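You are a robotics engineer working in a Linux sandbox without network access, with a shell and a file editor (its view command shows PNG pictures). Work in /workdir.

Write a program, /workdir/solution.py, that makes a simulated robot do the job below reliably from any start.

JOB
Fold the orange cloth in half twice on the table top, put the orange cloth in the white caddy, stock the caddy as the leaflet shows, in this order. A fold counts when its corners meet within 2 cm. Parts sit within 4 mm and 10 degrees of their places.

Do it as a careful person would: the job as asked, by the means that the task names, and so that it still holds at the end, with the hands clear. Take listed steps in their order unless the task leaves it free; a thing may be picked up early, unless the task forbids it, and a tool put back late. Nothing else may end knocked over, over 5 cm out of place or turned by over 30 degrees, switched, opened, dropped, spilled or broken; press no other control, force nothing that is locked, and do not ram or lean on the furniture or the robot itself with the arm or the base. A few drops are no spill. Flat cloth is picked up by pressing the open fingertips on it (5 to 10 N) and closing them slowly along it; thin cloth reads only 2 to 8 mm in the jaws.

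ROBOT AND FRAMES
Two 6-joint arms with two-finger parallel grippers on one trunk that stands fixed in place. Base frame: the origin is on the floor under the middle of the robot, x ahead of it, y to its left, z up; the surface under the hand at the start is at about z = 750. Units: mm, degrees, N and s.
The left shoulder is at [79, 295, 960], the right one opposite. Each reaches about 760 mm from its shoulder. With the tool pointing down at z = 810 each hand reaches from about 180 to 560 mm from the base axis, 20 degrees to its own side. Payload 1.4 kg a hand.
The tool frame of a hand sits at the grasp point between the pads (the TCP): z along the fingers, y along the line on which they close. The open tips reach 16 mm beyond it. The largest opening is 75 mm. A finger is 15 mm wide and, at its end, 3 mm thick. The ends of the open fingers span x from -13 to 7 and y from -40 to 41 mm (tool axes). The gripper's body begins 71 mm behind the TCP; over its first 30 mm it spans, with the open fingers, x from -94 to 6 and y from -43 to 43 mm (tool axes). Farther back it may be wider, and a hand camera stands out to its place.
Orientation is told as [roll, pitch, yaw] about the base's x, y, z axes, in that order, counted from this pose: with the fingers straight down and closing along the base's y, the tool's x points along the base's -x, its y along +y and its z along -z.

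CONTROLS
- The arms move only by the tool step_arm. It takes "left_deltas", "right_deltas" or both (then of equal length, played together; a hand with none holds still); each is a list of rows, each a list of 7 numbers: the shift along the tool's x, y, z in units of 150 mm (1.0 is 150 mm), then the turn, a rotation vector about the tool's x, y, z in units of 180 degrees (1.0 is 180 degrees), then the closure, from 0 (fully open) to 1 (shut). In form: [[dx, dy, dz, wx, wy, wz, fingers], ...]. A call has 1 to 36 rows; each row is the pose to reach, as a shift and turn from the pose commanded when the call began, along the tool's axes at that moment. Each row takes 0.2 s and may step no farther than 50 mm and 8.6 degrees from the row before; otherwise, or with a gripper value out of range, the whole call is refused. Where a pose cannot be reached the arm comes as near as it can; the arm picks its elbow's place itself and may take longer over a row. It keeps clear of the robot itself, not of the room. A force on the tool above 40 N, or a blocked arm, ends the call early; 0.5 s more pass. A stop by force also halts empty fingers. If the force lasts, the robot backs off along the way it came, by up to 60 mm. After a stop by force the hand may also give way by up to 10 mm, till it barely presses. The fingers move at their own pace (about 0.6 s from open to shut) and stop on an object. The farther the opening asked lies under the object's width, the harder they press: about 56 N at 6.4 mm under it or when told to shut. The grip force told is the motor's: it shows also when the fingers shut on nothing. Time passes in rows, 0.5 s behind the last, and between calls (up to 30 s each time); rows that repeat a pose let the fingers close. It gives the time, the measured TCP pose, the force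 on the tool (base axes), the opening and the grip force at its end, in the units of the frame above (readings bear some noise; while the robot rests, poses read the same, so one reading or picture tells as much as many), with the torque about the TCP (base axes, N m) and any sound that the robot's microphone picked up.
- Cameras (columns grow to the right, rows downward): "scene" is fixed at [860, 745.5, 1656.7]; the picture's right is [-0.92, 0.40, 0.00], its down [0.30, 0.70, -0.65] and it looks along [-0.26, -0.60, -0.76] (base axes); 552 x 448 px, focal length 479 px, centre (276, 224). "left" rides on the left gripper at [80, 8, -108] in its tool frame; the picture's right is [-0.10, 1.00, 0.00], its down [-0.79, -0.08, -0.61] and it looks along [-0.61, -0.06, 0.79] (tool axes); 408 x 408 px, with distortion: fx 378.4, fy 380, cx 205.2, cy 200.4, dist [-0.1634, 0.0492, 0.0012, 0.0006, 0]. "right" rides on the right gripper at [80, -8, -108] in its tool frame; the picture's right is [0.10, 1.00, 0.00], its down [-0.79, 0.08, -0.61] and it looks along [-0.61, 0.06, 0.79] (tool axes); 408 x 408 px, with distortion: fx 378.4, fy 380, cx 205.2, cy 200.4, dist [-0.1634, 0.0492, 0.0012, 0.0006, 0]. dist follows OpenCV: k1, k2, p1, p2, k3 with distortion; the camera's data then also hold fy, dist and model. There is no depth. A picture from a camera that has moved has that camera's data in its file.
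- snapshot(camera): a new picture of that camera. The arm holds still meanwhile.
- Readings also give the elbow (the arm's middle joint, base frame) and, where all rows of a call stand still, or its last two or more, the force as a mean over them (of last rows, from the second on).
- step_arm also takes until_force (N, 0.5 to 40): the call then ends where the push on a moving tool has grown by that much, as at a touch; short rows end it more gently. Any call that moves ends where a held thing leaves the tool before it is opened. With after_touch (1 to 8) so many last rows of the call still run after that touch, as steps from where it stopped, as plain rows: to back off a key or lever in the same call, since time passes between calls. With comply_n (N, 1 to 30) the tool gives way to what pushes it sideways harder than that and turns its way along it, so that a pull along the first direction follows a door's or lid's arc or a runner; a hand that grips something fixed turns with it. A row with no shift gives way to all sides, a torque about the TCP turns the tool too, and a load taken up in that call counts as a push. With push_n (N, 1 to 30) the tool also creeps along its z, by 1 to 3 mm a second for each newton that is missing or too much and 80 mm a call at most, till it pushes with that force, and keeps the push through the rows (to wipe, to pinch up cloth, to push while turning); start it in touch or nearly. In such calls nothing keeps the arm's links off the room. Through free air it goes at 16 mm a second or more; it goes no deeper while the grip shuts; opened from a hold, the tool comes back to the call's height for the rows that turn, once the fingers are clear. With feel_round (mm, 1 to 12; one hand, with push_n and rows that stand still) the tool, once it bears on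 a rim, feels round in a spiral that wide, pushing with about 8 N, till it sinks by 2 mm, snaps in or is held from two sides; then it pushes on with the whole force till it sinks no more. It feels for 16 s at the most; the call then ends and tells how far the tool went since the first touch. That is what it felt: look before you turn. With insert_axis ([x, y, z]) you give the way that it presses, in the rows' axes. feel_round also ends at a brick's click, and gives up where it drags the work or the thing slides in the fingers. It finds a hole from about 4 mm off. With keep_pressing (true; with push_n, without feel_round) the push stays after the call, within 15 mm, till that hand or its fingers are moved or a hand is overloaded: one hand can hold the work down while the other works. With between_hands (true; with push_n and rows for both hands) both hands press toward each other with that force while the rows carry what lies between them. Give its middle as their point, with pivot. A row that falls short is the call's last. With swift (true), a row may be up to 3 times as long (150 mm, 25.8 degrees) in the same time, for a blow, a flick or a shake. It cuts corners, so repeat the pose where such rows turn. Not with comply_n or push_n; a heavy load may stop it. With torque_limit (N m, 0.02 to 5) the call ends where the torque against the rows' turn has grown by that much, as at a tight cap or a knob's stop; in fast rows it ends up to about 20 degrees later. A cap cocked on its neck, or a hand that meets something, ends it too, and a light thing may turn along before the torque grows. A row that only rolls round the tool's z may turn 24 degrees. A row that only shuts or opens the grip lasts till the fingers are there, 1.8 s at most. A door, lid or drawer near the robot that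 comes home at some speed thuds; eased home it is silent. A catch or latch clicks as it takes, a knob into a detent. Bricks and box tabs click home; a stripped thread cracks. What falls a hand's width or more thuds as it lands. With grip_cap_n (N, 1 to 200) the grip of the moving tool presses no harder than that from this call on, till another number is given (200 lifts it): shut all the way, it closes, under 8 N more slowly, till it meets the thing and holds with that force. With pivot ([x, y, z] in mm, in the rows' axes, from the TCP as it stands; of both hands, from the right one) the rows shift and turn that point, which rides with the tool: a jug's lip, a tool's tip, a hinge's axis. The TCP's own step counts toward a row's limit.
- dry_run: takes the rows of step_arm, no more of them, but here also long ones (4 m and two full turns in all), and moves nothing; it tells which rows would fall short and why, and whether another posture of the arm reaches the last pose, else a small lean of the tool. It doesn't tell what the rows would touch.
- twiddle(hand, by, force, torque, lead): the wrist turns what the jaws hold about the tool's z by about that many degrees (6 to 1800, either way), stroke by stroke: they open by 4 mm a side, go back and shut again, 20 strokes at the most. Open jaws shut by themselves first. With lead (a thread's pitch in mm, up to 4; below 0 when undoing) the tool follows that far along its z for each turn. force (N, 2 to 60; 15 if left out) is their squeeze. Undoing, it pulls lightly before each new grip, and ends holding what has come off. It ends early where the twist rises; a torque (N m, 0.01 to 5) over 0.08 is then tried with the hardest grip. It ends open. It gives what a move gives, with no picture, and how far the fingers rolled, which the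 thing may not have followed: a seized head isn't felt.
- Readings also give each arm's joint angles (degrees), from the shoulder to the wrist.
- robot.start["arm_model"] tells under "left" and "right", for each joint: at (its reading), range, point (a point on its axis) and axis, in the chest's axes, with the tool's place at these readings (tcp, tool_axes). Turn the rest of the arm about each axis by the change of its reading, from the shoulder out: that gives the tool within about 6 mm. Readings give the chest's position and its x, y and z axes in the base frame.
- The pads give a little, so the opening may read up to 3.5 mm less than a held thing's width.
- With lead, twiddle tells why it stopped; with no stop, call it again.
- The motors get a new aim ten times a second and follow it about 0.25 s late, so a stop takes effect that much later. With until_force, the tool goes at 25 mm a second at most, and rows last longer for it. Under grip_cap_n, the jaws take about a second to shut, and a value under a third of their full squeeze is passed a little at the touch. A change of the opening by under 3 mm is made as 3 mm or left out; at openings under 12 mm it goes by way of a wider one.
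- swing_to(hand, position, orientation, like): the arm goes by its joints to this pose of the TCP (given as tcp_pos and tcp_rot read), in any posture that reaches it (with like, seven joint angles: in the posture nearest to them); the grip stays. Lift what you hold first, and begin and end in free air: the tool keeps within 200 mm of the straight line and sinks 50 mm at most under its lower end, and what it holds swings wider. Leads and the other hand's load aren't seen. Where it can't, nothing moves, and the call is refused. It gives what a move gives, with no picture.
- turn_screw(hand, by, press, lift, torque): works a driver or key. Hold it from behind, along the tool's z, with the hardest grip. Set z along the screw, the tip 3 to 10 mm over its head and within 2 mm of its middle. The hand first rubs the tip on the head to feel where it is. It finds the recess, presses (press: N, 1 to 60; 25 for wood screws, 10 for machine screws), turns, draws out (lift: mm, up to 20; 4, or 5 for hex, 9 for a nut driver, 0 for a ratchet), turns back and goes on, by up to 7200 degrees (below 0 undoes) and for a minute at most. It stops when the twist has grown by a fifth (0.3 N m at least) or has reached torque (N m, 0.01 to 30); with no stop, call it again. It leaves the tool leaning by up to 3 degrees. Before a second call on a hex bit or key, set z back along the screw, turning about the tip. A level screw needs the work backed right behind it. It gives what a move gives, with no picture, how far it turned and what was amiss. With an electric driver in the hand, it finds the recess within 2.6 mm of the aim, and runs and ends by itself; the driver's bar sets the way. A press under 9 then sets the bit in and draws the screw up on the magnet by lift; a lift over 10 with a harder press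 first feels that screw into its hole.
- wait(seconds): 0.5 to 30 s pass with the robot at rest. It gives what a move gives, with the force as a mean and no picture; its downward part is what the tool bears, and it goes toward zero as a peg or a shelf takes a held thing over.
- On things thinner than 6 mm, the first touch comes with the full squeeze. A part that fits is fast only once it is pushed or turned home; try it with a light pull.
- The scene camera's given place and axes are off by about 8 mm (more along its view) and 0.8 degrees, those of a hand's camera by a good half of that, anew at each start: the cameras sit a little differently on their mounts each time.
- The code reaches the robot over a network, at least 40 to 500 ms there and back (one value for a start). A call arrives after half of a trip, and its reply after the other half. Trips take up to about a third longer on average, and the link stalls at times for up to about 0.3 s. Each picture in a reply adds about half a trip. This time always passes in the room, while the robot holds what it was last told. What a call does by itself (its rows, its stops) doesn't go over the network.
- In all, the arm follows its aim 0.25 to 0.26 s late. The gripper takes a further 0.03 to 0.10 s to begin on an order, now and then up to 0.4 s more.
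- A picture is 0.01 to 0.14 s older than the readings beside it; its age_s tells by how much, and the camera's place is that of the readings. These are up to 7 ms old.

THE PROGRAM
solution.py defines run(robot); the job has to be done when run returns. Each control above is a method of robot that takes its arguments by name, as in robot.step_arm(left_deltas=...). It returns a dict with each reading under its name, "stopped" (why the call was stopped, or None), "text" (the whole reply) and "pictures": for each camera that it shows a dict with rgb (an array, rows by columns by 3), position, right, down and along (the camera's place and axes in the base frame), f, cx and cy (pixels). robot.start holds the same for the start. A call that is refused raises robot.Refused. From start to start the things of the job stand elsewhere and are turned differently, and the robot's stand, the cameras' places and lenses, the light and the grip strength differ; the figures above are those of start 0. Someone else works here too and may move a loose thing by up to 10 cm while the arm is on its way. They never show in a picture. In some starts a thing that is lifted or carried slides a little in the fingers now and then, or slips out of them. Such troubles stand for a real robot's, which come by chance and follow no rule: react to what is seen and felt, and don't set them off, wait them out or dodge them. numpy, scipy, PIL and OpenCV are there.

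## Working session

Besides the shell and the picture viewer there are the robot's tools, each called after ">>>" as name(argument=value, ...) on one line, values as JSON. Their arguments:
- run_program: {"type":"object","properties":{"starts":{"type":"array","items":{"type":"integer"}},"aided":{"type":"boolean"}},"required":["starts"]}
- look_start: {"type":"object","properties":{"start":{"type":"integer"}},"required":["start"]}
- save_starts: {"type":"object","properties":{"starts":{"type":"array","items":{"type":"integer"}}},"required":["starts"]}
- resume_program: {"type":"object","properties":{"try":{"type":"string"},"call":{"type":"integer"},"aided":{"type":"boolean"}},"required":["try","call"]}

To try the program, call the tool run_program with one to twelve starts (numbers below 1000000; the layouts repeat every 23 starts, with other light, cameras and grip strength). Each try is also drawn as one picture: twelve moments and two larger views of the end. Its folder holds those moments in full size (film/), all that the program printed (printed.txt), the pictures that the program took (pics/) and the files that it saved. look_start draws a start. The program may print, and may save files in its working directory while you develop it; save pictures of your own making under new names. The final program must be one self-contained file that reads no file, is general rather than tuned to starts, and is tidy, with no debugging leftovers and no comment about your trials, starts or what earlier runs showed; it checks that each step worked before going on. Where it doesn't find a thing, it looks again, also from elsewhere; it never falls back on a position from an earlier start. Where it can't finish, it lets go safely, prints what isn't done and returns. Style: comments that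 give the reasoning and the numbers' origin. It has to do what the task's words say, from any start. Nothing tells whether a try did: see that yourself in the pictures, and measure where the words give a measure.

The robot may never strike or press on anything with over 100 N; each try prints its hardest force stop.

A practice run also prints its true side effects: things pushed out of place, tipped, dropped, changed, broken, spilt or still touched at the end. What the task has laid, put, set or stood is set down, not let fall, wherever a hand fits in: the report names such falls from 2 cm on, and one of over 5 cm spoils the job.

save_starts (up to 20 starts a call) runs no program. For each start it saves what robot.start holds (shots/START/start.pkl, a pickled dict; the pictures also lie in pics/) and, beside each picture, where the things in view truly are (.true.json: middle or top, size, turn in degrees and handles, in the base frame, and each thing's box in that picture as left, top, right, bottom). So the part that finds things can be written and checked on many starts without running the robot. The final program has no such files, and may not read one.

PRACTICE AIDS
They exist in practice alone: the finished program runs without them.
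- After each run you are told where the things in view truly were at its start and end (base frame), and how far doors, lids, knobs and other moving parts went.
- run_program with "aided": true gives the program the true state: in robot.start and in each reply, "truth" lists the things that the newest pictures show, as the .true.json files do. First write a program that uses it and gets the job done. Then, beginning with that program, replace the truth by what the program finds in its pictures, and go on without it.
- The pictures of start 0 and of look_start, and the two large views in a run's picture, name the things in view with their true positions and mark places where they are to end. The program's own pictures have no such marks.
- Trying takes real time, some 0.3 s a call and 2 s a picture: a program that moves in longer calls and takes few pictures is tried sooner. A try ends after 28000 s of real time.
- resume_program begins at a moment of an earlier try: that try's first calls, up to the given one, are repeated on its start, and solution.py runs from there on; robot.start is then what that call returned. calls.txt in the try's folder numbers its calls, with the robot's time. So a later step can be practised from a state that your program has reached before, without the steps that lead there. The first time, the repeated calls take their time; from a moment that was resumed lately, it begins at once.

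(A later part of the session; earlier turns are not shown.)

```bash
cd /workdir; cat src/20_arm.py src/25_shape.py
```

```text
# ------------------------------------------------------------------ moving the arms

class Trouble(Exception):
    """A step that cannot be carried out as planned."""


FULL_GAP = 75.0
ROW_MM, ROW_DEG, MAX_ROWS = 48.0, 8.3, 36    # just inside the limits of step_arm
# Friction lets each joint trail its command by about this many degrees. These are first guesses:
# every free move refines them.
JOINT_PLAY = vec(0.42, 1.1, 0.95, 0.9, 0.85, 0.85)
JOINT_GIVE = vec(0.5, 0.5, 0.42, 2.2, 3.5, 3.5)    # degrees per N m, from pressing on the table
# The gears' slack: a link stays this far behind its motor (measured with the hand cameras).
BACKLASH = vec(0.2, 0.07, 0.05, 0.05, 0.1, 0.1)
# Why the tool is not where it is read, each with its usual size: zero errors of the six joints
# (degrees), shift (mm) and turn of the tool, shift and turn of the arm's foot.
FLAW_SIZES = np.r_[0.6, 0.6, 0.9, 2.0, 1.6, 1.2, [2.5] * 3, 0.4, 0.4, 0.9, [3.0] * 3, 0.6, 0.6, 0.3]
FLAW_GROUPS = [6, 9, 12, 15]


def flawed(side, q, flaws):
    joint, tool_shift, tool_turn, base_shift, base_turn = np.split(flaws, FLAW_GROUPS)
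    place, axes = forward(side, q + joint)
    foot = turn(base_turn)
    return TURRET[side] + base_shift + (place + axes @ tool_shift - TURRET[side]) @ foot.T, foot @ axes @ turn(tool_turn)


def sample(ways, speed):
    """One pose per 0.2 s row along straight pieces through equally many poses per way, easing in and out."""
    spans = np.max([[max(mm / (0.2 * speed), deg / np.clip(0.06 * speed, 3, 7), 1e-3)
                     for mm, deg in map(apart, way[:-1], way[1:])] for way in ways], 0)
    marks = np.r_[0, np.cumsum(spans)]
    steps = np.r_[0.5, np.ones(int(np.ceil(marks[-1] - 1.3))), 0.55, 0.25] if marks[-1] > 1.3 else np.ones(2)
    where = np.interp(np.cumsum(steps) / steps.sum() * marks[-1], marks, np.arange(len(marks)))
    index = np.minimum(where.astype(int), len(marks) - 2)
    return [[blend(way[i], way[i + 1], w - i) for i, w in zip(index, where)] for way in ways]


class Arm:
    """One arm. Poses given to it and taken from it are true ones, not the motors' readings."""

    def __init__(self, robot, side):
        self.robot, self.side = robot, side
        self.flaws = np.zeros(len(FLAW_SIZES))
        self.opening = FULL_GAP
        self.load = np.zeros((0, 4))    # what the hand holds, as balls in tool axes
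        # Per joint: the middle and the half width of its play, their covariance, and the side of
        # the play (-1 to 1) that the command is on.
        self.play = np.c_[np.zeros(6), JOINT_PLAY]
        self.play_cov = np.tile(np.diag([0.05, 0.03]), (6, 1, 1))
        self.lead = np.zeros(6)
        self.take(robot.start)
        self.command = self.reading

    def take(self, reply):
        def get(name):
            return reply[f"{self.side}_{name}"]
        self.reading = vec(*get("tcp_pos")), from_rpy(get("tcp_rot"))
        self.force, self.gap = vec(*get("wrist_force")), get("finger_gap")

    @property
    def q(self):
        return inverse(self.side, self.reading)

    @property
    def pose(self):
        return flawed(self.side, self.q - BACKLASH * self.lead, self.flaws)

    def joints(self, pose):
        """The motor angles that truly give this pose."""
        joint, tool_shift, tool_turn, base_shift, base_turn = np.split(self.flaws, FLAW_GROUPS)
        back = turn(-base_turn)
        axes = back @ pose[1] @ turn(-tool_turn)
        place = TURRET[self.side] + (pose[0] - TURRET[self.side] - base_shift) @ back.T - axes @ tool_shift
        return inverse(self.side, (place, axes)) - joint

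    def bearing(self, point):
        return heading(point - TURRET[self.side])

    def commands(self, path, onward=False):
        """The poses to command so that the joints, trailing by their play, follow the path. If it goes
        `onward` the way the joints have come, they keep their present trail, which is more exact."""
        middle, half = self.play.T
        trail = inverse(self.side, self.command) - self.q
        self.lead = np.clip((trail - middle) / half, -1, 1)
        before, aims = self.q - BACKLASH * self.lead, []
        for pose, q in zip(path, np.clip(self.joints(stacked(path)), JOINT_LOW - 2, JOINT_HIGH + 1)):
            if apart(flawed(self.side, q, self.flaws), pose)[0] > 30:
                raise Trouble(f"the {self.side} arm cannot reach {pose[0].round()}")
            if not onward:
                self.lead = np.clip(self.lead + (q - before) / 0.1, -1, 1)
                trail = middle + self.lead * half
            aims.append(q + trail + self.lead * BACKLASH)
            before = q
        return list(zip(*forward(self.side, np.array(aims))))

    def learn(self, q_before):
        """Kalman step: a joint that has just moved freely trails by one half of its play. One that
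        sticks although it trails by more shows that the play is wider."""
        trail = inverse(self.side, self.command) - self.q
        travel = abs(self.q - q_before)
        self.play_cov += np.eye(2) * 0.003 * min(1 + travel.max() / 8, 4)
        stuck = self.lead * (trail - self.play[:, 0]) > self.play[:, 1] + 0.2
        for j in np.flatnonzero(((travel > 0.2) | stuck) & (abs(self.lead) > 0.99)):
            h = vec(1, self.lead[j])
            # Stick and slip scatter it by 0.2 degrees; after a fast move the joint is still creeping.
            noise = 0.04 + (travel[j] / 25) ** 2
            gain = self.play_cov[j] @ h / (h @ self.play_cov[j] @ h + noise)
            self.play[j] += gain * (trail[j] - h @ self.play[j])
            self.play_cov[j] -= np.outer(gain, h @ self.play_cov[j])
        self.play[:, 1] = np.clip(self.play[:, 1], 0.4 * JOINT_PLAY, 2 * JOINT_PLAY)

    def row(self, command, opening):
        place, axes = self.command
        return np.r_[axes.T @ (command[0] - place) / 150, turn_of(axes.T @ command[1]) / 180,
                     1 - opening / FULL_GAP].tolist()

    def move(self, *poses, speed=200, opening=None, free=True, **options):
        """Goes through the poses at `speed` mm/s. Returns why it was stopped, or None."""
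        if opening is not None:
            self.opening = opening
        return glide({self: poses}, speed, free, **options)

    def arc(self, start, goal):
        """Poses on the way on which every joint turns evenly; it stays within reach if its ends do."""
        a, b = self.joints(start), self.joints(goal)
        return list(zip(*flawed(self.side, np.linspace(a, b, int(abs(b - a).max() / 5) + 2)[1:], self.flaws)))

    def settle(self, pose, within=1.0, tries=2):
        for _ in range(tries):
            mm, deg = apart(self.pose, pose)
            if mm < within and deg < 0.6 * within:
                break
            self.move(pose, speed=60)

    def relax(self):
        """Ends a push where the hand has got to, so that it does not spring on when it comes free."""
        self.move(self.pose, speed=60, free=False)

    def leaning(self, pose, point, force):
        """The pose to aim at so that the hand, held at `pose`, pushes with `force` at `point` (tool axes).
        Aiming straight into the table instead would make the soft wrist skid."""
        q = self.joints(pose)

        def place(q):
            return carried(flawed(self.side, q, self.flaws), point)

        torques = force @ jacobian(place, q)[1] * np.degrees(1e-3)
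        return flawed(self.side, np.clip(q + JOINT_GIVE * torques, JOINT_LOW, JOINT_HIGH), self.flaws)

    def swing(self, pose):
        """A move by the joints. Its aim is absolute, so it also makes the command known exactly."""
        q_before, q = self.q, self.joints(pose)
        self.lead = np.sign(q - q_before)
        command = forward(self.side, q + self.play[:, 0] + self.lead * self.play[:, 1])
        self.take(self.robot.swing_to(hand=self.side, position=command[0].tolist(),
                                      orientation=to_rpy(command[1]).tolist()))
        self.command = command
        self.learn(q_before)


def drive(paths, free=True, onward=False, **options):
    """Plays equally long paths, given by arm. Returns why they were stopped, or None."""
    arms = list(paths)
    q_before = [arm.q for arm in arms]
    rows = [tuple(arm.command for arm in arms)]
    for goal in zip(*[arm.commands(paths[arm], onward) for arm in arms]):
        last = rows[-1]
        n = int(max(max(mm / ROW_MM, deg / ROW_DEG) for mm, deg in map(apart, last, goal))) + 1
        rows += [tuple(blend(a, b, k / n) for a, b in zip(last, goal)) for k in range(1, n + 1)]
    for first in range(1, len(rows), MAX_ROWS):
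        part = rows[first:first + MAX_ROWS]
        deltas = {arm.side + "_deltas": [arm.row(r[i], arm.opening) for r in part] for i, arm in enumerate(arms)}
        reply = arms[0].robot.step_arm(**deltas, **options)
        stopped = reply["stopped"] or ("out of reach" if "out of reach" in reply["text"] else None)
        for i, arm in enumerate(arms):
            arm.take(reply)
            arm.command = part[-1][i]
            if stopped and "measured one" in stopped:
                arm.command = arm.reading
            elif stopped:
                # The command then rests on the rows' way, level with the tool.
                way = [r[i] for r in rows[first - 1:first + MAX_ROWS]]
                way = [blend(a, b, s) for a, b in zip(way[:-1], way[1:]) for s in np.linspace(0, 1, 12)]
                arm.command = min(way, key=lambda pose: np.dot(apart(pose, arm.reading), (1, 0.3)))
                arm.play_cov[:, 0, 0] += 0.3
        if stopped:
            return stopped
    if free:
        for arm, q in zip(arms, q_before):
            arm.learn(q)
    return None


def glide(ways, speed, free=True, **options):
    """Takes each arm through its poses, all in step."""
    return drive(dict(zip(ways, sample([[arm.pose, *way] for arm, way in ways.items()], speed))), free, **options)


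def grip(openings, **options):
    """Plays a row for each opening, given by arm, and leaves the arms' commands as they are."""
    deltas = {arm.side + "_deltas": [arm.row(arm.command, o) for o in rows] for arm, rows in openings.items()}
    reply = next(iter(openings)).robot.step_arm(**deltas, **options)
    for arm, rows in openings.items():
        arm.take(reply)
        arm.opening = rows[-1]
        if reply["stopped"]:
            arm.command, arm.opening = arm.reading, np.clip(arm.gap, 0, FULL_GAP)
    return reply["stopped"]


# ------------------------------------------------------------------ keeping clear

# The hand as balls (x, y, z, radius) in tool axes, after pictures of it. For a finger, y counts
# outward from its pad.
FINGER_BALLS = np.array([(x, out, z, r) for z, out, r, xs in (
    (13, 1.5, 3, (-2, 4)), (0, 2, 4, (-13, -4, 4)), (-15, 3, 5, (-22, -9, 4)), (-32, 5, 7, (-32, -14, 4)),
    (-50, 9, 10, (-55, -35, -15, 3)), (-61, 12, 12, (-92, -72, -50, -25, 0))) for x in xs], float)
BODY_BALLS = np.array([*[(x, y, -78, 16) for x in (-80, -44, -8) for y in (-30, 0, 30)],
                       *[(-44, 0, z, 31) for z in (-105, -135, -165, -185)], (-82, 0, -100, 25),
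                       *[(x, 0, -108, 8) for x in (0, 20, 40, 60)], (80, 0, -108, 24)], float)
TIP_BALLS = 10    # so many of the first balls are the fingers' ends
FINGERTIPS = vec(2, 0, 16)
SIGHT = unit(vec(-0.42, 0, 0.91))    # tool axes: the middle of what the camera sees past the open fingers
# Where a hand waits: drawn back to its own side, out of the other's way and of the scene camera's view.
PARKED = {"left": (vec(230, 470, 1000), tool(20, 20)), "right": (vec(230, -470, 1000), tool(-20, 20))}


def body(arm, pose, gap):
    """The hand, its load and the forearm as balls in the base frame."""
    finger = FINGER_BALLS + vec(0, gap / 2, 0, 0)
    hand = np.vstack([np.stack([finger, finger * vec(1, -1, 1, 1)], 1).reshape(-1, 4), BODY_BALLS, arm.load])
    # Back from the wrist: one ball on its link and six along the forearm.
    back = np.array([(0, 0, 0.6 * WRIST_LINK), *[(0, s, WRIST_LINK) for s in range(0, 260, 50)]])
    forearm = (pose[0] + pose[1] @ WRIST_IN_TOOL)[..., None, :] - back @ links(inverse(arm.side, pose))
    centres = np.concatenate([pose[0][..., None, :] + hand[:, :3] @ pose[1].swapaxes(-1, -2), forearm], -2)
    radii = np.broadcast_to(np.r_[hand[:, 3], [40] * len(back)], centres.shape[:-1])
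    return np.concatenate([centres, radii[..., None]], -1)


def clearance(balls, others):
    """For each ball, the air between it and the nearest of the others."""
    a, b = balls[..., :3], others[..., :3]
    squares = (a * a).sum(-1)[..., None] + (b * b).sum(-1)[..., None, :] - 2 * a @ b.swapaxes(-1, -2)
    return (np.sqrt(np.maximum(squares, 0)) - others[..., None, :, 3]).min(-1) - balls[..., 3]


def box(pose, xs, ys, zs):
    """A box over these ranges in a pose's frame, as its middle's pose and its half sizes."""
    low, high = np.array([xs, ys, zs], float).T
    return (carried(pose, (low + high) / 2), pose[1]), (high - low) / 2


def off_box(balls, pose, half):
    beyond = abs((balls[..., :3] - pose[0]) @ pose[1]) - half
    return norm(np.maximum(beyond, 0)) + np.minimum(beyond.max(-1), 0) - balls[..., 3]


def placed(point, axes, anchor=FINGERTIPS):
    """The pose with these axes that brings `anchor` (tool axes) to `point`."""
    place = point - (axes @ anchor[..., None])[..., 0]
    return place, np.broadcast_to(axes, (*place.shape, 3))


def fingertips(arm):
    return carried(arm.pose, FINGERTIPS)


class Room:
    """What the hands keep clear of, by name: boxes, and things made of balls. Its frame has its origin
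    on the table's near edge, x along that edge to the right and y into the table."""

    def __init__(self, arms):
        self.arms, self.frame = arms, None
        base = np.zeros(3), np.eye(3)
        # The robot's beam and turrets reach as far as dry_run lets a hand come. Until the table has
        # been searched, the hands stay above bottle height.
        self.boxes = {"beam": [box(base, (-100, 167), (-440, 440), (755, 852))],
                      "unknown": [box(base, (0, 2000), (-2000, 2000), (0, TABLE_Z + 125))]}
        self.things = {"turrets": np.array([(*place[:2], z, 75) for place in TURRET.values() for z in (880, 940)])}

    def at(self, x, y, z=0.0):
        return carried(self.frame, np.stack(np.broadcast_arrays(x, y, z), -1))

    def local(self, points):
        return (points - self.frame[0]) @ self.frame[1]

    def other(self, arm):
        return next(other for other in self.arms.values() if other is not arm)

    def air(self, balls, but=()):
        """For each ball of a hand, the air around it. The fingers' ends may touch the table."""
        gaps = [clearance(balls, np.vstack([thing for name, thing in self.things.items() if name not in but]))]
        for name, boxes in self.boxes.items():
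            for one in boxes if name not in but else ():
                gaps.append(off_box(balls, *one))
                if name == "table":
                    gaps[-1] += 4    # its height is well known
                    gaps[-1][..., :TIP_BALLS] = 100
        return np.min(gaps, 0)

    def misfits(self, arm, pose, gap, but=(), margin=10):
        """By how much a pose comes too near to the joints' limits and to all that is not named in `but`."""
        balls, other = body(arm, pose, gap), self.other(arm)
        out = [6 - joint_room(arm.joints(pose)), (margin - self.air(balls, but)) / 3]
        if other.side not in but:
            out.append(crowding(balls, body(other, other.pose, other.gap)))
        return np.maximum(np.concatenate(out, -1), 0)

    def strain(self, *args, **options):
        return (self.misfits(*args, **options) ** 2).sum(-1)

    def contrive(self, wishes, gap, like=None, but=()):
        """Turns each hand as little as need be about its fingertips, so that it is within reach and
        clear. A wish is (point, axes) by arm. Returns the poses by arm."""
        but = (*but, *(arm.side for arm in wishes))

        def poses(x):
            return {arm: placed(point, axes @ turn(x[..., 3 * i:3 * i + 3]))
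                    for i, (arm, (point, axes)) in enumerate(wishes.items())}

        def misses(x):
            tried = poses(x)
            out = [x / 30, *[self.misfits(arm, pose, gap, but) for arm, pose in tried.items()]]
            if len(tried) == 2:
                out.append(crowding(*[body(arm, pose, gap) for arm, pose in tried.items()]))
            return np.concatenate(out, -1)

        def slope(step):
            tried = misses(start + step + 0.01 * np.eye(len(step) + 1, len(step), -1))
            return (tried[1:] - tried[0]).T / 0.01

        start = np.concatenate([turn_of(axes.T @ like[arm][1]) if like else np.zeros(3)
                                for arm, (_, axes) in wishes.items()])
        fit = least_squares(lambda step: misses(start + step), 0 * start, slope, x_scale=10, ftol=1e-3, max_nfev=25)
        return poses(start + fit.x)

    def route(self, arm, goal, but=()):
        """The clearest of the ways that rise, go over by the joints and come down, and its strain."""
        start, gap = arm.pose, max(arm.gap, arm.opening)
        ends = self.strain(arm, stacked([start, goal]), gap, but, margin=18).max()    # no way avoids these

        def rise(pose, height, back):
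            way = Z - back * pose[1][:, 2] * vec(1, 1, 0) - back * toward(arm.bearing(pose[0]))
            q = arm.joints(shifted(pose, np.outer(np.linspace(0, height, int(height / 25) + 1), way)))
            # Where a joint would come near its limit, the hand leans instead.
            q = np.clip(q, np.minimum(JOINT_LOW + 6, q[0]), np.maximum(JOINT_HIGH - 6, q[0]))
            return list(zip(*flawed(arm.side, q, arm.flaws)))

        best = (np.inf, None, None)
        for up, down, back in sorted(grid(*[(0, 45, 95, 150, 210)] * 2, (0, 0.35)), key=lambda row: row @ (1, 1, 900)):
            detour = (up + down + 900 * back) / 150
            if best[0] < detour + 0.3:
                break
            first, last = rise(start, up, back), rise(goal, down, back)[::-1]
            way = [*first[1:], *arm.arc(first[-1], last[0]), *last[1:]]
            strains = self.strain(arm, stacked(way), gap, but, margin=18)
            # Going straight up or down beside a thing is safe at any distance, crossing is not.
            strain = max(strains.max() - ends, 0) + strains[len(first) - 1:-len(last)].sum()
            best = min(best, (strain + detour, strain, way), key=lambda option: option[0])
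        return best[2], best[1]

    def travel(self, arm, goal, but=(), opening=None, speed=230, ask=True):
        """Takes a hand through free air to a pose; an empty other hand that is in the way is parked."""
        other = self.other(arm)
        way, strain = self.route(arm, goal, (*but, other.side))
        if crowding(body(arm, stacked(way), arm.gap), body(other, other.pose, other.gap)).any():
            if ask and not len(other.load):
                self.park(other, ask=False)
            way, strain = self.route(arm, goal, but)
        if strain > 300:
            raise Trouble(f"the {arm.side} hand has no clear way")
        stopped = arm.move(*way, speed=speed, opening=opening)
        if stopped:
            raise Trouble(f"the {arm.side} hand was stopped on its way: {stopped}")

    def park(self, arm, ask=True):
        if apart(arm.pose, PARKED[arm.side])[0] > 40:
            self.travel(arm, PARKED[arm.side], ask=ask)


def crowding(balls, others):
    """By how much two arms are too near. The robot's own check refuses moves from about 35 mm on."""
    return np.maximum(50 - clearance(balls, others), 0) / 4
```

```bash
cd /workdir; cat src/30_view.py src/50_survey.py
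```

```text
# ------------------------------------------------------------------ pictures

def pick(image, spots):
    """The image's values at fractional pixel places (..., 2); zero outside it."""
    flat = spots.reshape(-1, 2).astype(np.float32)
    sheet = np.vstack([flat, np.zeros((1000 - len(flat) % 1000, 2), np.float32)]).reshape(-1, 1000, 2)
    values = cv2.remap(image, sheet, None, cv2.INTER_LINEAR, borderMode=cv2.BORDER_CONSTANT)
    return values.reshape(-1, *image.shape[2:])[:len(flat)].reshape(spots.shape[:-1] + image.shape[2:])


def slopes(image, blur):
    smooth = cv2.GaussianBlur(image, (0, 0), blur)
    return cv2.Sobel(smooth, -1, 1, 0) / 8, cv2.Sobel(smooth, -1, 0, 1) / 8


class View:
    """A picture, its lens and the pose of its camera (axes: right, down, along)."""

    def __init__(self, picture):
        self.rgb = np.asarray(picture["rgb"])
        # The root makes edges in dark and in bright parts count alike.
        self.tone = np.sqrt(self.rgb.astype(np.float32) + 4)
        self.size = vec(*self.rgb.shape[1::-1])
        self.focal = vec(picture["f"], picture.get("fy", picture["f"]))
        self.centre = vec(picture["cx"], picture["cy"])
        self.dist = vec(*picture.get("dist", np.zeros(5)))
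        self.pose = vec(*picture["position"]), np.array([picture[k] for k in ("right", "down", "along")], float).T
        self.clear = np.ones(self.rgb.shape[:2], np.float32)    # 0 where the hand is in the way

    def project(self, points, pose=None):
        place, axes = pose or self.pose
        p = (points - place) @ axes
        x, y = np.moveaxis(p[..., :2] / np.maximum(p[..., 2:], 1e-3), -1, 0)
        x, y = np.clip(x, -1.2, 1.2), np.clip(y, -1.2, 1.2)      # the lens model holds only near the picture
        k1, k2, p1, p2 = self.dist[:4]
        r2 = x * x + y * y
        gain = 1 + k1 * r2 + k2 * r2 * r2
        return np.stack([x * gain + 2 * p1 * x * y + p2 * (r2 + 2 * x * x),
                         y * gain + p1 * (r2 + 2 * y * y) + 2 * p2 * x * y], -1) * self.focal + self.centre

    def rays(self, spots):
        ideal = (np.asarray(spots, float).reshape(-1, 1, 2) - self.centre) / self.focal
        flat = cv2.undistortPoints(ideal, np.eye(3), self.dist)[:, 0]
        return unit(np.c_[flat, np.ones(len(flat))] @ self.pose[1].T)

    def on_level(self, spots, z):
        rays = self.rays(spots)
        return self.pose[0] + rays * ((z - self.pose[0][2]) / np.minimum(rays[:, 2], -0.02))[:, None]

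    def shows(self, spots):
        return pick(self.clear, spots) > 0.99

    def without(self, balls):
        """This view with the balls (x, y, z, radius) marked as being in the way."""
        view = copy.copy(self)
        view.clear = self.clear.copy()
        depths = (balls[:, :3] - self.pose[0]) @ self.pose[1][:, 2]
        for spot, depth, radius in zip(self.project(balls[:, :3]), depths, balls[:, 3]):
            if depth > radius:
                cv2.circle(view.clear, spot.round().astype(int).tolist(), int(self.focal[0] * radius / depth) + 3, 0, -1)
        return view

    def across(self, points, tangents, pose=None):
        """Where edge points lie in the picture, and the unit steps across their edges there."""
        spots = self.project(points, pose)
        along = unit(self.project(points + 0.1 * tangents, pose) - spots)
        return spots, np.c_[along[:, 1], -along[:, 0]]

    def edges(self, image, spots, steps, reach, strength):
        """The strongest edge within `reach` pixels of each spot, and a weight from 0 to 1 for it.
        `strength` rates the image's slope along the step; 1 stands for a clear edge."""
        offsets = np.arange(-reach - 0.5, reach + 0.51, 0.25)
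        profile = pick(image, spots[:, None] + steps[:, None] * offsets[:, None])
        rating = strength(profile[:, 4:] - profile[:, :-4])
        best = rating.argmax(1)
        found = spots + steps * offsets[best + 2][:, None]
        inside = (best > 0) & (best < rating.shape[1] - 1) & self.shows(found - 2 * steps) & self.shows(found + 2 * steps)
        return found, np.clip(rating.max(1), 0, 1) * inside


def robust_fit(misses, x, scale, prior=None, rounds=4):
    """Gauss-Newton with Cauchy weights. Returns x, the last misses and the information matrix."""
    for _ in range(rounds):
        miss, slope = jacobian(misses, x)
        weight = 1 / (1 + (miss / scale) ** 2)
        information = slope.T @ (slope * weight[:, None]) + 1e-6 * np.eye(len(x))
        pull = slope.T @ (weight * miss)
        if prior is not None:
            middle, spread = prior
            information, pull = information + np.diag(spread ** -2.0), pull + (x - middle) * spread ** -2.0
        x = x - np.linalg.solve(information, pull)
    return x, misses(x), information


# One finger's outline as the hand camera sees it, in tool axes; y counts outward from its pad.
FINGER_OUTLINE = vec((13, 17, -50), (9.5, 6, -14), (7, 2.7, 16), (7, 0, 16), (-4, 0, 16), (-18, 0, 0),
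                     (-29.5, 0, -18), (-40.3, 0, -35))


def finger_outlines(gap):
    return [(FINGER_OUTLINE + gap / 2 * Y) * vec(1, side, 1) for side in (-1, 1)]


def stated_mount(robot, side):
    """The camera's pose in the tool frame as the robot states it."""
    tool_pose = vec(*robot.start[side + "_tcp_pos"]), from_rpy(robot.start[side + "_tcp_rot"])
    place, axes = relative(tool_pose, View(robot.start["pictures"][side]).pose)
    return place, Rotation.from_matrix(axes).as_matrix()


def true_mount(views, mount):
    """The camera's pose in the tool frame, from the outline of the open fingers in its pictures."""
    points, tangents = [], []
    for outline in finger_outlines(FULL_GAP):
        for a, b, n, first in zip(outline[:-1], outline[1:], (8, 10, 1, 4, 5, 5, 5), (0.4, 0, 0, 0, 0, 0, 0)):
            points.append(a + (first + (1 - first) * (np.arange(n) + 0.5) / n)[:, None] * (b - a))
            tangents.append(np.tile(unit(b - a), (n, 1)))
    points, tangents = np.vstack(points), np.vstack(tangents)
    lens, axes = copy.copy(views[0]), mount[1]
    lens.clear = np.ones_like(lens.clear)
    steps = lens.across(points, tangents, mount)[1]
    # The mount may be off by 12 mm sideways and twice that along the view: try a grid first.
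    shifts = grid(range(-12, 13), range(-12, 13), range(-24, 25, 2)) @ axes.T
    tried = lens.project(points - shifts[:, None], mount)
    score = 0
    for view in views[:3]:
        du, dv = slopes(view.tone, 2.0)
        score += np.minimum(norm(pick(du, tried) * steps[:, :1] + pick(dv, tried) * steps[:, 1:]), 0.5).sum(1)
    x = np.r_[shifts[score.argmax()], 0, 0, 0]
    images = [cv2.GaussianBlur(view.tone, (0, 0), 0.9) for view in views]
    for reach in (4, 2.5, 2):
        spots, steps = lens.across(points, tangents, nudged(mount, x))
        found, weight = map(np.array, zip(*[lens.edges(image, spots, steps, reach, lambda d: norm(d) / 0.6)
                                            for image in images]))
        x = robust_fit(lambda x: (((lens.project(points, nudged(mount, x)) - found) * steps).sum(-1) * weight).ravel(),
                       x, 0.7, (np.zeros(6), np.r_[[20] * 3, [0.3 / np.sqrt(len(views))] * 3]))[0]
    return nudged(mount, x)


def hide_hand(view, mount, gap):
    """Marks the fingers and the gripper's body as not clear."""
    hidden = np.zeros(view.clear.shape, np.uint8)
    for outline, side in zip(finger_outlines(gap), (-1, 1)):
        ring = np.vstack([(13, side * (gap / 2 + 24), -66), outline, (-58, side * gap / 2, -62), (13, side * gap / 2, -66)])
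        ring = np.vstack([np.linspace(a, b, 5) for a, b in zip(ring[:-1], ring[1:])])
        cv2.fillPoly(hidden, [view.project(ring, mount).round().astype(np.int32)], 1)
    hidden[int(view.project(vec(8, 0, -60), mount)[1]) - 10:] = 1
    view.clear = 1 - cv2.dilate(hidden, np.ones((7, 7))).astype(np.float32)



# ------------------------------------------------------------------ knowing where the hands are

TABLE_END = 715.0    # mm from the caddy's middle to the table's right end


def warmth(view):
    """High on wood and on the cloth, about zero on the floor and on all that is grey."""
    return view.tone[..., 0] - view.tone[..., 2]


def redness(view):
    return cv2.GaussianBlur(view.tone[..., 0] - view.tone[..., 1], (0, 0), 0.8)


def orange(view):
    """1 where the picture has the cloth's colour. On wood, red exceeds green by a third as much."""
    return (redness(view) > 1.2 + 0.11 * view.tone[..., 0]).astype(np.float32)


def sight_edge(view, frame, search, slant):
    """Two spots in the picture on the table's near edge, which may lie `search` mm and `slant` degrees
    off the x axis of `frame`; or None. Beyond the edge nothing is as brown as the wood."""
    view = copy.copy(view)
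    view.clear = view.clear * (1 - cv2.dilate(orange(view), np.ones((9, 9))))
    along = np.arange(-400, 900, 5.0)
    along = along[view.shows(view.project(carried(frame, np.outer(along, X)))) | (search > 30)]
    if len(along) < 8:
        return None
    middle = (view.on_level(view.centre, TABLE_Z)[0] - frame[0]) @ frame[1][:, 0]
    lines = grid(np.arange(-search, search + 1, 1.5), np.arange(-slant, slant + 0.1, 1.0))
    inward = lines[:, :1] + np.tan(np.radians(lines[:, 1:])) * (along - middle)
    points = carried(frame, along[:, None] * X + inward[..., None] * Y)
    brown = cv2.GaussianBlur(np.clip(warmth(view), 0.3, 1.8), (0, 0), 1.0)
    inside, outside = [view.project(points + side * 2.5 * frame[1][:, 1]) for side in (1, -1)]
    contrast = (pick(brown, inside) - pick(brown, outside)) * view.shows(inside) * view.shows(outside)
    points = points[contrast.sum(1).argmax()]
    spots, steps = view.across(points, np.broadcast_to(frame[1][:, 0], points.shape))
    found, weight = view.edges(brown, spots, steps, 4, lambda d: d / 0.25)
    good = weight > 0.5
    if good.sum() < 8:
        return None
    flat = view.on_level(found[good], TABLE_Z)[:, :2]
    line = cv2.fitLine(flat.astype(np.float32), cv2.DIST_HUBER, 0.5, 0.01, 0.001)[:, 0]
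    off, on = (flat - line[2:]) @ vec(-line[1], line[0]), (flat - line[2:]) @ line[:2]
    on = on[abs(off) < 1.2]
    if len(on) < max(8, 0.5 * view.shows(spots).sum()):
        return None
    return view.project(np.array([at_height(line[2:] + s * line[:2], TABLE_Z) for s in np.percentile(on, (15, 85))]))


class Survey:
    """A Kalman filter over the flaws of both arms, the table's near edge and the caddy, each of the two
    as (x, y, yaw). The caddy stands level and its shape is known, so a picture of it tells where that
    camera truly is; a picture of the edge tells it across the edge."""

    EDGE, CADDY = slice(-6, -3), slice(-3, None)

    def __init__(self, robot):
        self.robot = robot
        self.arms = {side: Arm(robot, side) for side in TURRET}
        self.room = Room(self.arms)
        self.stated = {side: stated_mount(robot, side) for side in TURRET}
        self.mounts = dict(self.stated)
        n = len(FLAW_SIZES)
        self.slices = {"left": slice(0, n), "right": slice(n, 2 * n)}
        self.x = np.zeros(2 * n + 6)
        self.cov = np.diag(np.r_[FLAW_SIZES, FLAW_SIZES, np.ones(6)] ** 2)

    @property
    def caddy(self):
        return flat_pose(self.x[self.CADDY])

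    def guess(self, which, spot, cov):
        """Forgets where the caddy or the edge was."""
        self.x[which] = spot
        self.cov[which], self.cov[:, which] = 0, 0
        self.cov[which, which] = cov
        self.publish()

    def publish(self):
        for side, arm in self.arms.items():
            arm.flaws = self.x[self.slices[side]].copy()
        if self.room.frame is not None:
            self.room.frame = flat_pose(self.x[self.EDGE])
            self.room.boxes["table"] = [box(self.room.frame, (-600, TABLE_END), (0, 900), (-100, 0))]
            self.room.boxes["caddy"] = caddy_boxes(self.caddy)

    def camera(self, view, x):
        return compose(flawed(view.side, view.q, x[self.slices[view.side]]), self.mounts[view.side])

    def update(self, view):
        """Brings a view's pose up to what is now known."""
        view.pose = self.camera(view, self.x)
        hide_hand(view, self.mounts[view.side], view.gap)
        return view

    def picture(self, arm):
        view = View(self.robot.snapshot(camera=arm.side)["pictures"][arm.side])
        # The wrist creeps on after a move. The picture's stated pose tells where it is now.
        place, axes = compose(view.pose, inverted(self.stated[arm.side]))
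        arm.reading = place, Rotation.from_matrix(axes).as_matrix()
        view.side, view.q, view.gap = arm.side, arm.q - BACKLASH * arm.lead, arm.gap
        return self.update(view)

    def fuse(self, view, misses, noise, limit):
        """Kalman step, unless the surprise (chi squared) is over `limit`. Returns whether it was made."""
        x = self.x
        for _ in range(2):
            miss, slope = jacobian(misses, x)
            surprise = miss + slope @ (self.x - x)
            spread = np.linalg.inv(slope @ self.cov @ slope.T + noise)
            gain = self.cov @ slope.T @ spread
            x = self.x - gain @ surprise
        if surprise @ spread @ surprise > limit:
            return False
        self.x, self.cov = x, self.cov - gain @ slope @ self.cov
        self.publish()
        self.update(view)
        return True

    def see_caddy(self, view, search):
        def expected(x):
            return relative(flat_pose(x[self.CADDY]), self.camera(view, x))

        def misses(x):
            place, axes = expected(x)
            return np.r_[place - eye[0], turn_of(axes @ eye[1].T)]

        sighting = sight_caddy(self.update(view), expected(self.x), search)
        if sighting is None:
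            return False
        eye, information = sighting
        # What the model of the flaws leaves unexplained: about 0.7 mm and 0.1 degrees.
        return self.fuse(view, misses, np.linalg.inv(information) + np.diag(np.repeat([0.7, 0.1], 3) ** 2), 80)

    def see_edge(self, view, search=15, slant=3):
        def misses(x):
            """How far the two spots' rays meet the table off the edge."""
            place, axes = relative(flat_pose(x[self.EDGE]), self.camera(view, x))
            turned = rays @ axes.T
            return place[1] - place[2] * turned[:, 1] / turned[:, 2]

        spots = sight_edge(self.update(view), self.room.frame, search, slant)
        if spots is None:
            return False
        rays = view.rays(spots) @ view.pose[1]
        return self.fuse(view, misses, np.eye(2) * 0.5 ** 2 + 0.8 ** 2, 40)

    def vantage(self, arm, points, distance, earlier=(), but=()):
        """A pose from which the camera has the points in sight from about that far and steeply, and
        from another side than in the `earlier` views. None if there is none."""
        target, mount = points.mean(0), self.mounts[arm.side]
        turns = grid(range(-45, 46, 15), range(-35, 66, 10), range(-100, 101, 20), (1, 1.2, 1.5, 1.9, 2.4))
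        axes = tool(arm.bearing(target) + turns[:, 0], turns[:, 1], turns[:, 2])
        poses = placed(target, axes, mount[0] + SIGHT * distance * turns[:, 3:])
        q, sight = arm.joints(poses), axes @ SIGHT
        lens = View(self.robot.start["pictures"][arm.side])
        hide_hand(lens, mount, FULL_GAP)
        lens.clear = cv2.erode(lens.clear, np.ones((25, 25)), borderValue=0)
        hidden = ~lens.shows(lens.project((points - poses[0][:, None]) @ axes, mount))
        cost = 6 * hidden.mean(1) + 2 * np.log(turns[:, 3]) + 3 * (1 + sight[:, 2]) + abs(q - arm.q).max(1) / 120
        cost += 1000 * (joint_room(q).min(1) < 6)
        for view in earlier:
            cost += 2 * np.exp(-(norm(sight - unit(target - view.pose[0])) / 0.35) ** 2)
            cost += np.exp(-((q[:, 5] - view.q[5]) / 40) ** 2) * (view.side == arm.side)
        for name, balls in self.room.things.items():
            if name not in but:    # things that stand in the line of sight
                offsets = balls[:, :3] - target
                before = -sight @ offsets.T
                cost += 2 * ((before > 0) & (norm(offsets) ** 2 - before ** 2 < (balls[:, 3] + 15) ** 2)).any(1)
        best = np.argsort(cost)[:400]
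        strain = self.room.strain(arm, chosen(poses, best), FULL_GAP, (self.room.other(arm).side,), margin=25)
        index = (cost[best] + strain).argmin()
        return chosen(poses, best[index]) if strain[index] < 10 and cost[best[index]] < 1000 else None

    def look(self, arm, points, distance, **options):
        pose = self.vantage(arm, points, distance, **options)
        if pose is None:
            raise Trouble(f"the {arm.side} hand finds no place to look from")
        self.room.travel(arm, pose, opening=None if len(arm.load) else FULL_GAP)
        return self.picture(arm)

    def caddy_corners(self):
        return carried(self.caddy, grid((-110, 110), (-80, 140), [TRAY_RIM]))

    def search_views(self):
        """The scene camera's picture, in which the arms may hide much, then each hand's from high up."""
        yield View(self.robot.snapshot(camera="scene")["pictures"]["scene"])
        for side, bearings in (("left", (0, 35, -35)), ("right", (10, -35))):
            for bearing in bearings:
                spot = at_height(TURRET[side] + 600 * toward(bearing), TABLE_Z)
                yield self.look(self.arms[side], spot[None], 560)

    def calibrate(self, arm, views=()):
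        """Looks at the caddy from several sides. Returns whether three of the pictures agree on it."""
        views, known = list(views), (self.x.copy(), self.cov.copy())
        for count in (3, 4, 5):
            while len(views) < count:
                views.append(self.look(arm, self.caddy_corners(), 320, earlier=views))
            self.mounts[arm.side] = true_mount(views, self.stated[arm.side])
            for first in range(count):    # a poor fit in the picture taken first would bar the others
                if sum(self.see_caddy(view, 48) for view in views[first:] + views[:first]) >= 3:
                    return True
                self.x, self.cov = copy.deepcopy(known)
                self.publish()
        return False

    def find_caddy(self):
        """Follows each hint with closer looks. Returns the arm that has recognised the caddy."""
        loosely = np.diag(vec(40, 40, 10) ** 2)
        for view in self.search_views():
            score, spot = spot_caddy(view)
            for _ in range(3):
                if score < 0.58:    # other things score up to 0.55
                    break
                self.guess(self.CADDY, spot, loosely)
                arm = min(self.arms.values(), key=lambda arm: norm(TURRET[arm.side][:2] - spot[:2]))
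                pose = self.vantage(arm, self.caddy_corners(), 320)
                if pose is None:
                    break
                self.room.travel(arm, pose)
                view = self.picture(arm)
                score, spot = spot_caddy(view)
                if score > 0.68:
                    self.guess(self.CADDY, spot, loosely)
                    if self.calibrate(arm, [view]):
                        return arm
        raise Trouble("the caddy was not found")

    def begin(self):
        """Finds the caddy and the table's edge, and with them the errors of both arms."""
        for side, arm in self.arms.items():
            arm.swing(PARKED[side])
        near = self.find_caddy()
        far = self.room.other(near)
        # The tray faces the robot, so the edge runs before it, roughly along its front.
        axes = self.caddy[1]
        self.room.frame = self.caddy
        self.guess(self.EDGE, np.r_[carried(self.caddy, (TRAY_BACK - 70) * Y)[:2], self.x[-1]],
                   axes @ np.diag(vec(0.01, 80, 15) ** 2) @ axes.T)
        views = []
        for x in (260, 150, -150):
            views.append(self.look(near, self.room.at(vec(x - 120, x + 120, x), vec(0, 0, 170)), 380))
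            if self.see_edge(views[-1], 100, 20):
                break
        else:
            raise Trouble("the table's edge was not found")
        self.room.park(near)
        if not self.calibrate(far):
            raise Trouble(f"the {far.side} camera does not recognise the caddy")
        return views
```

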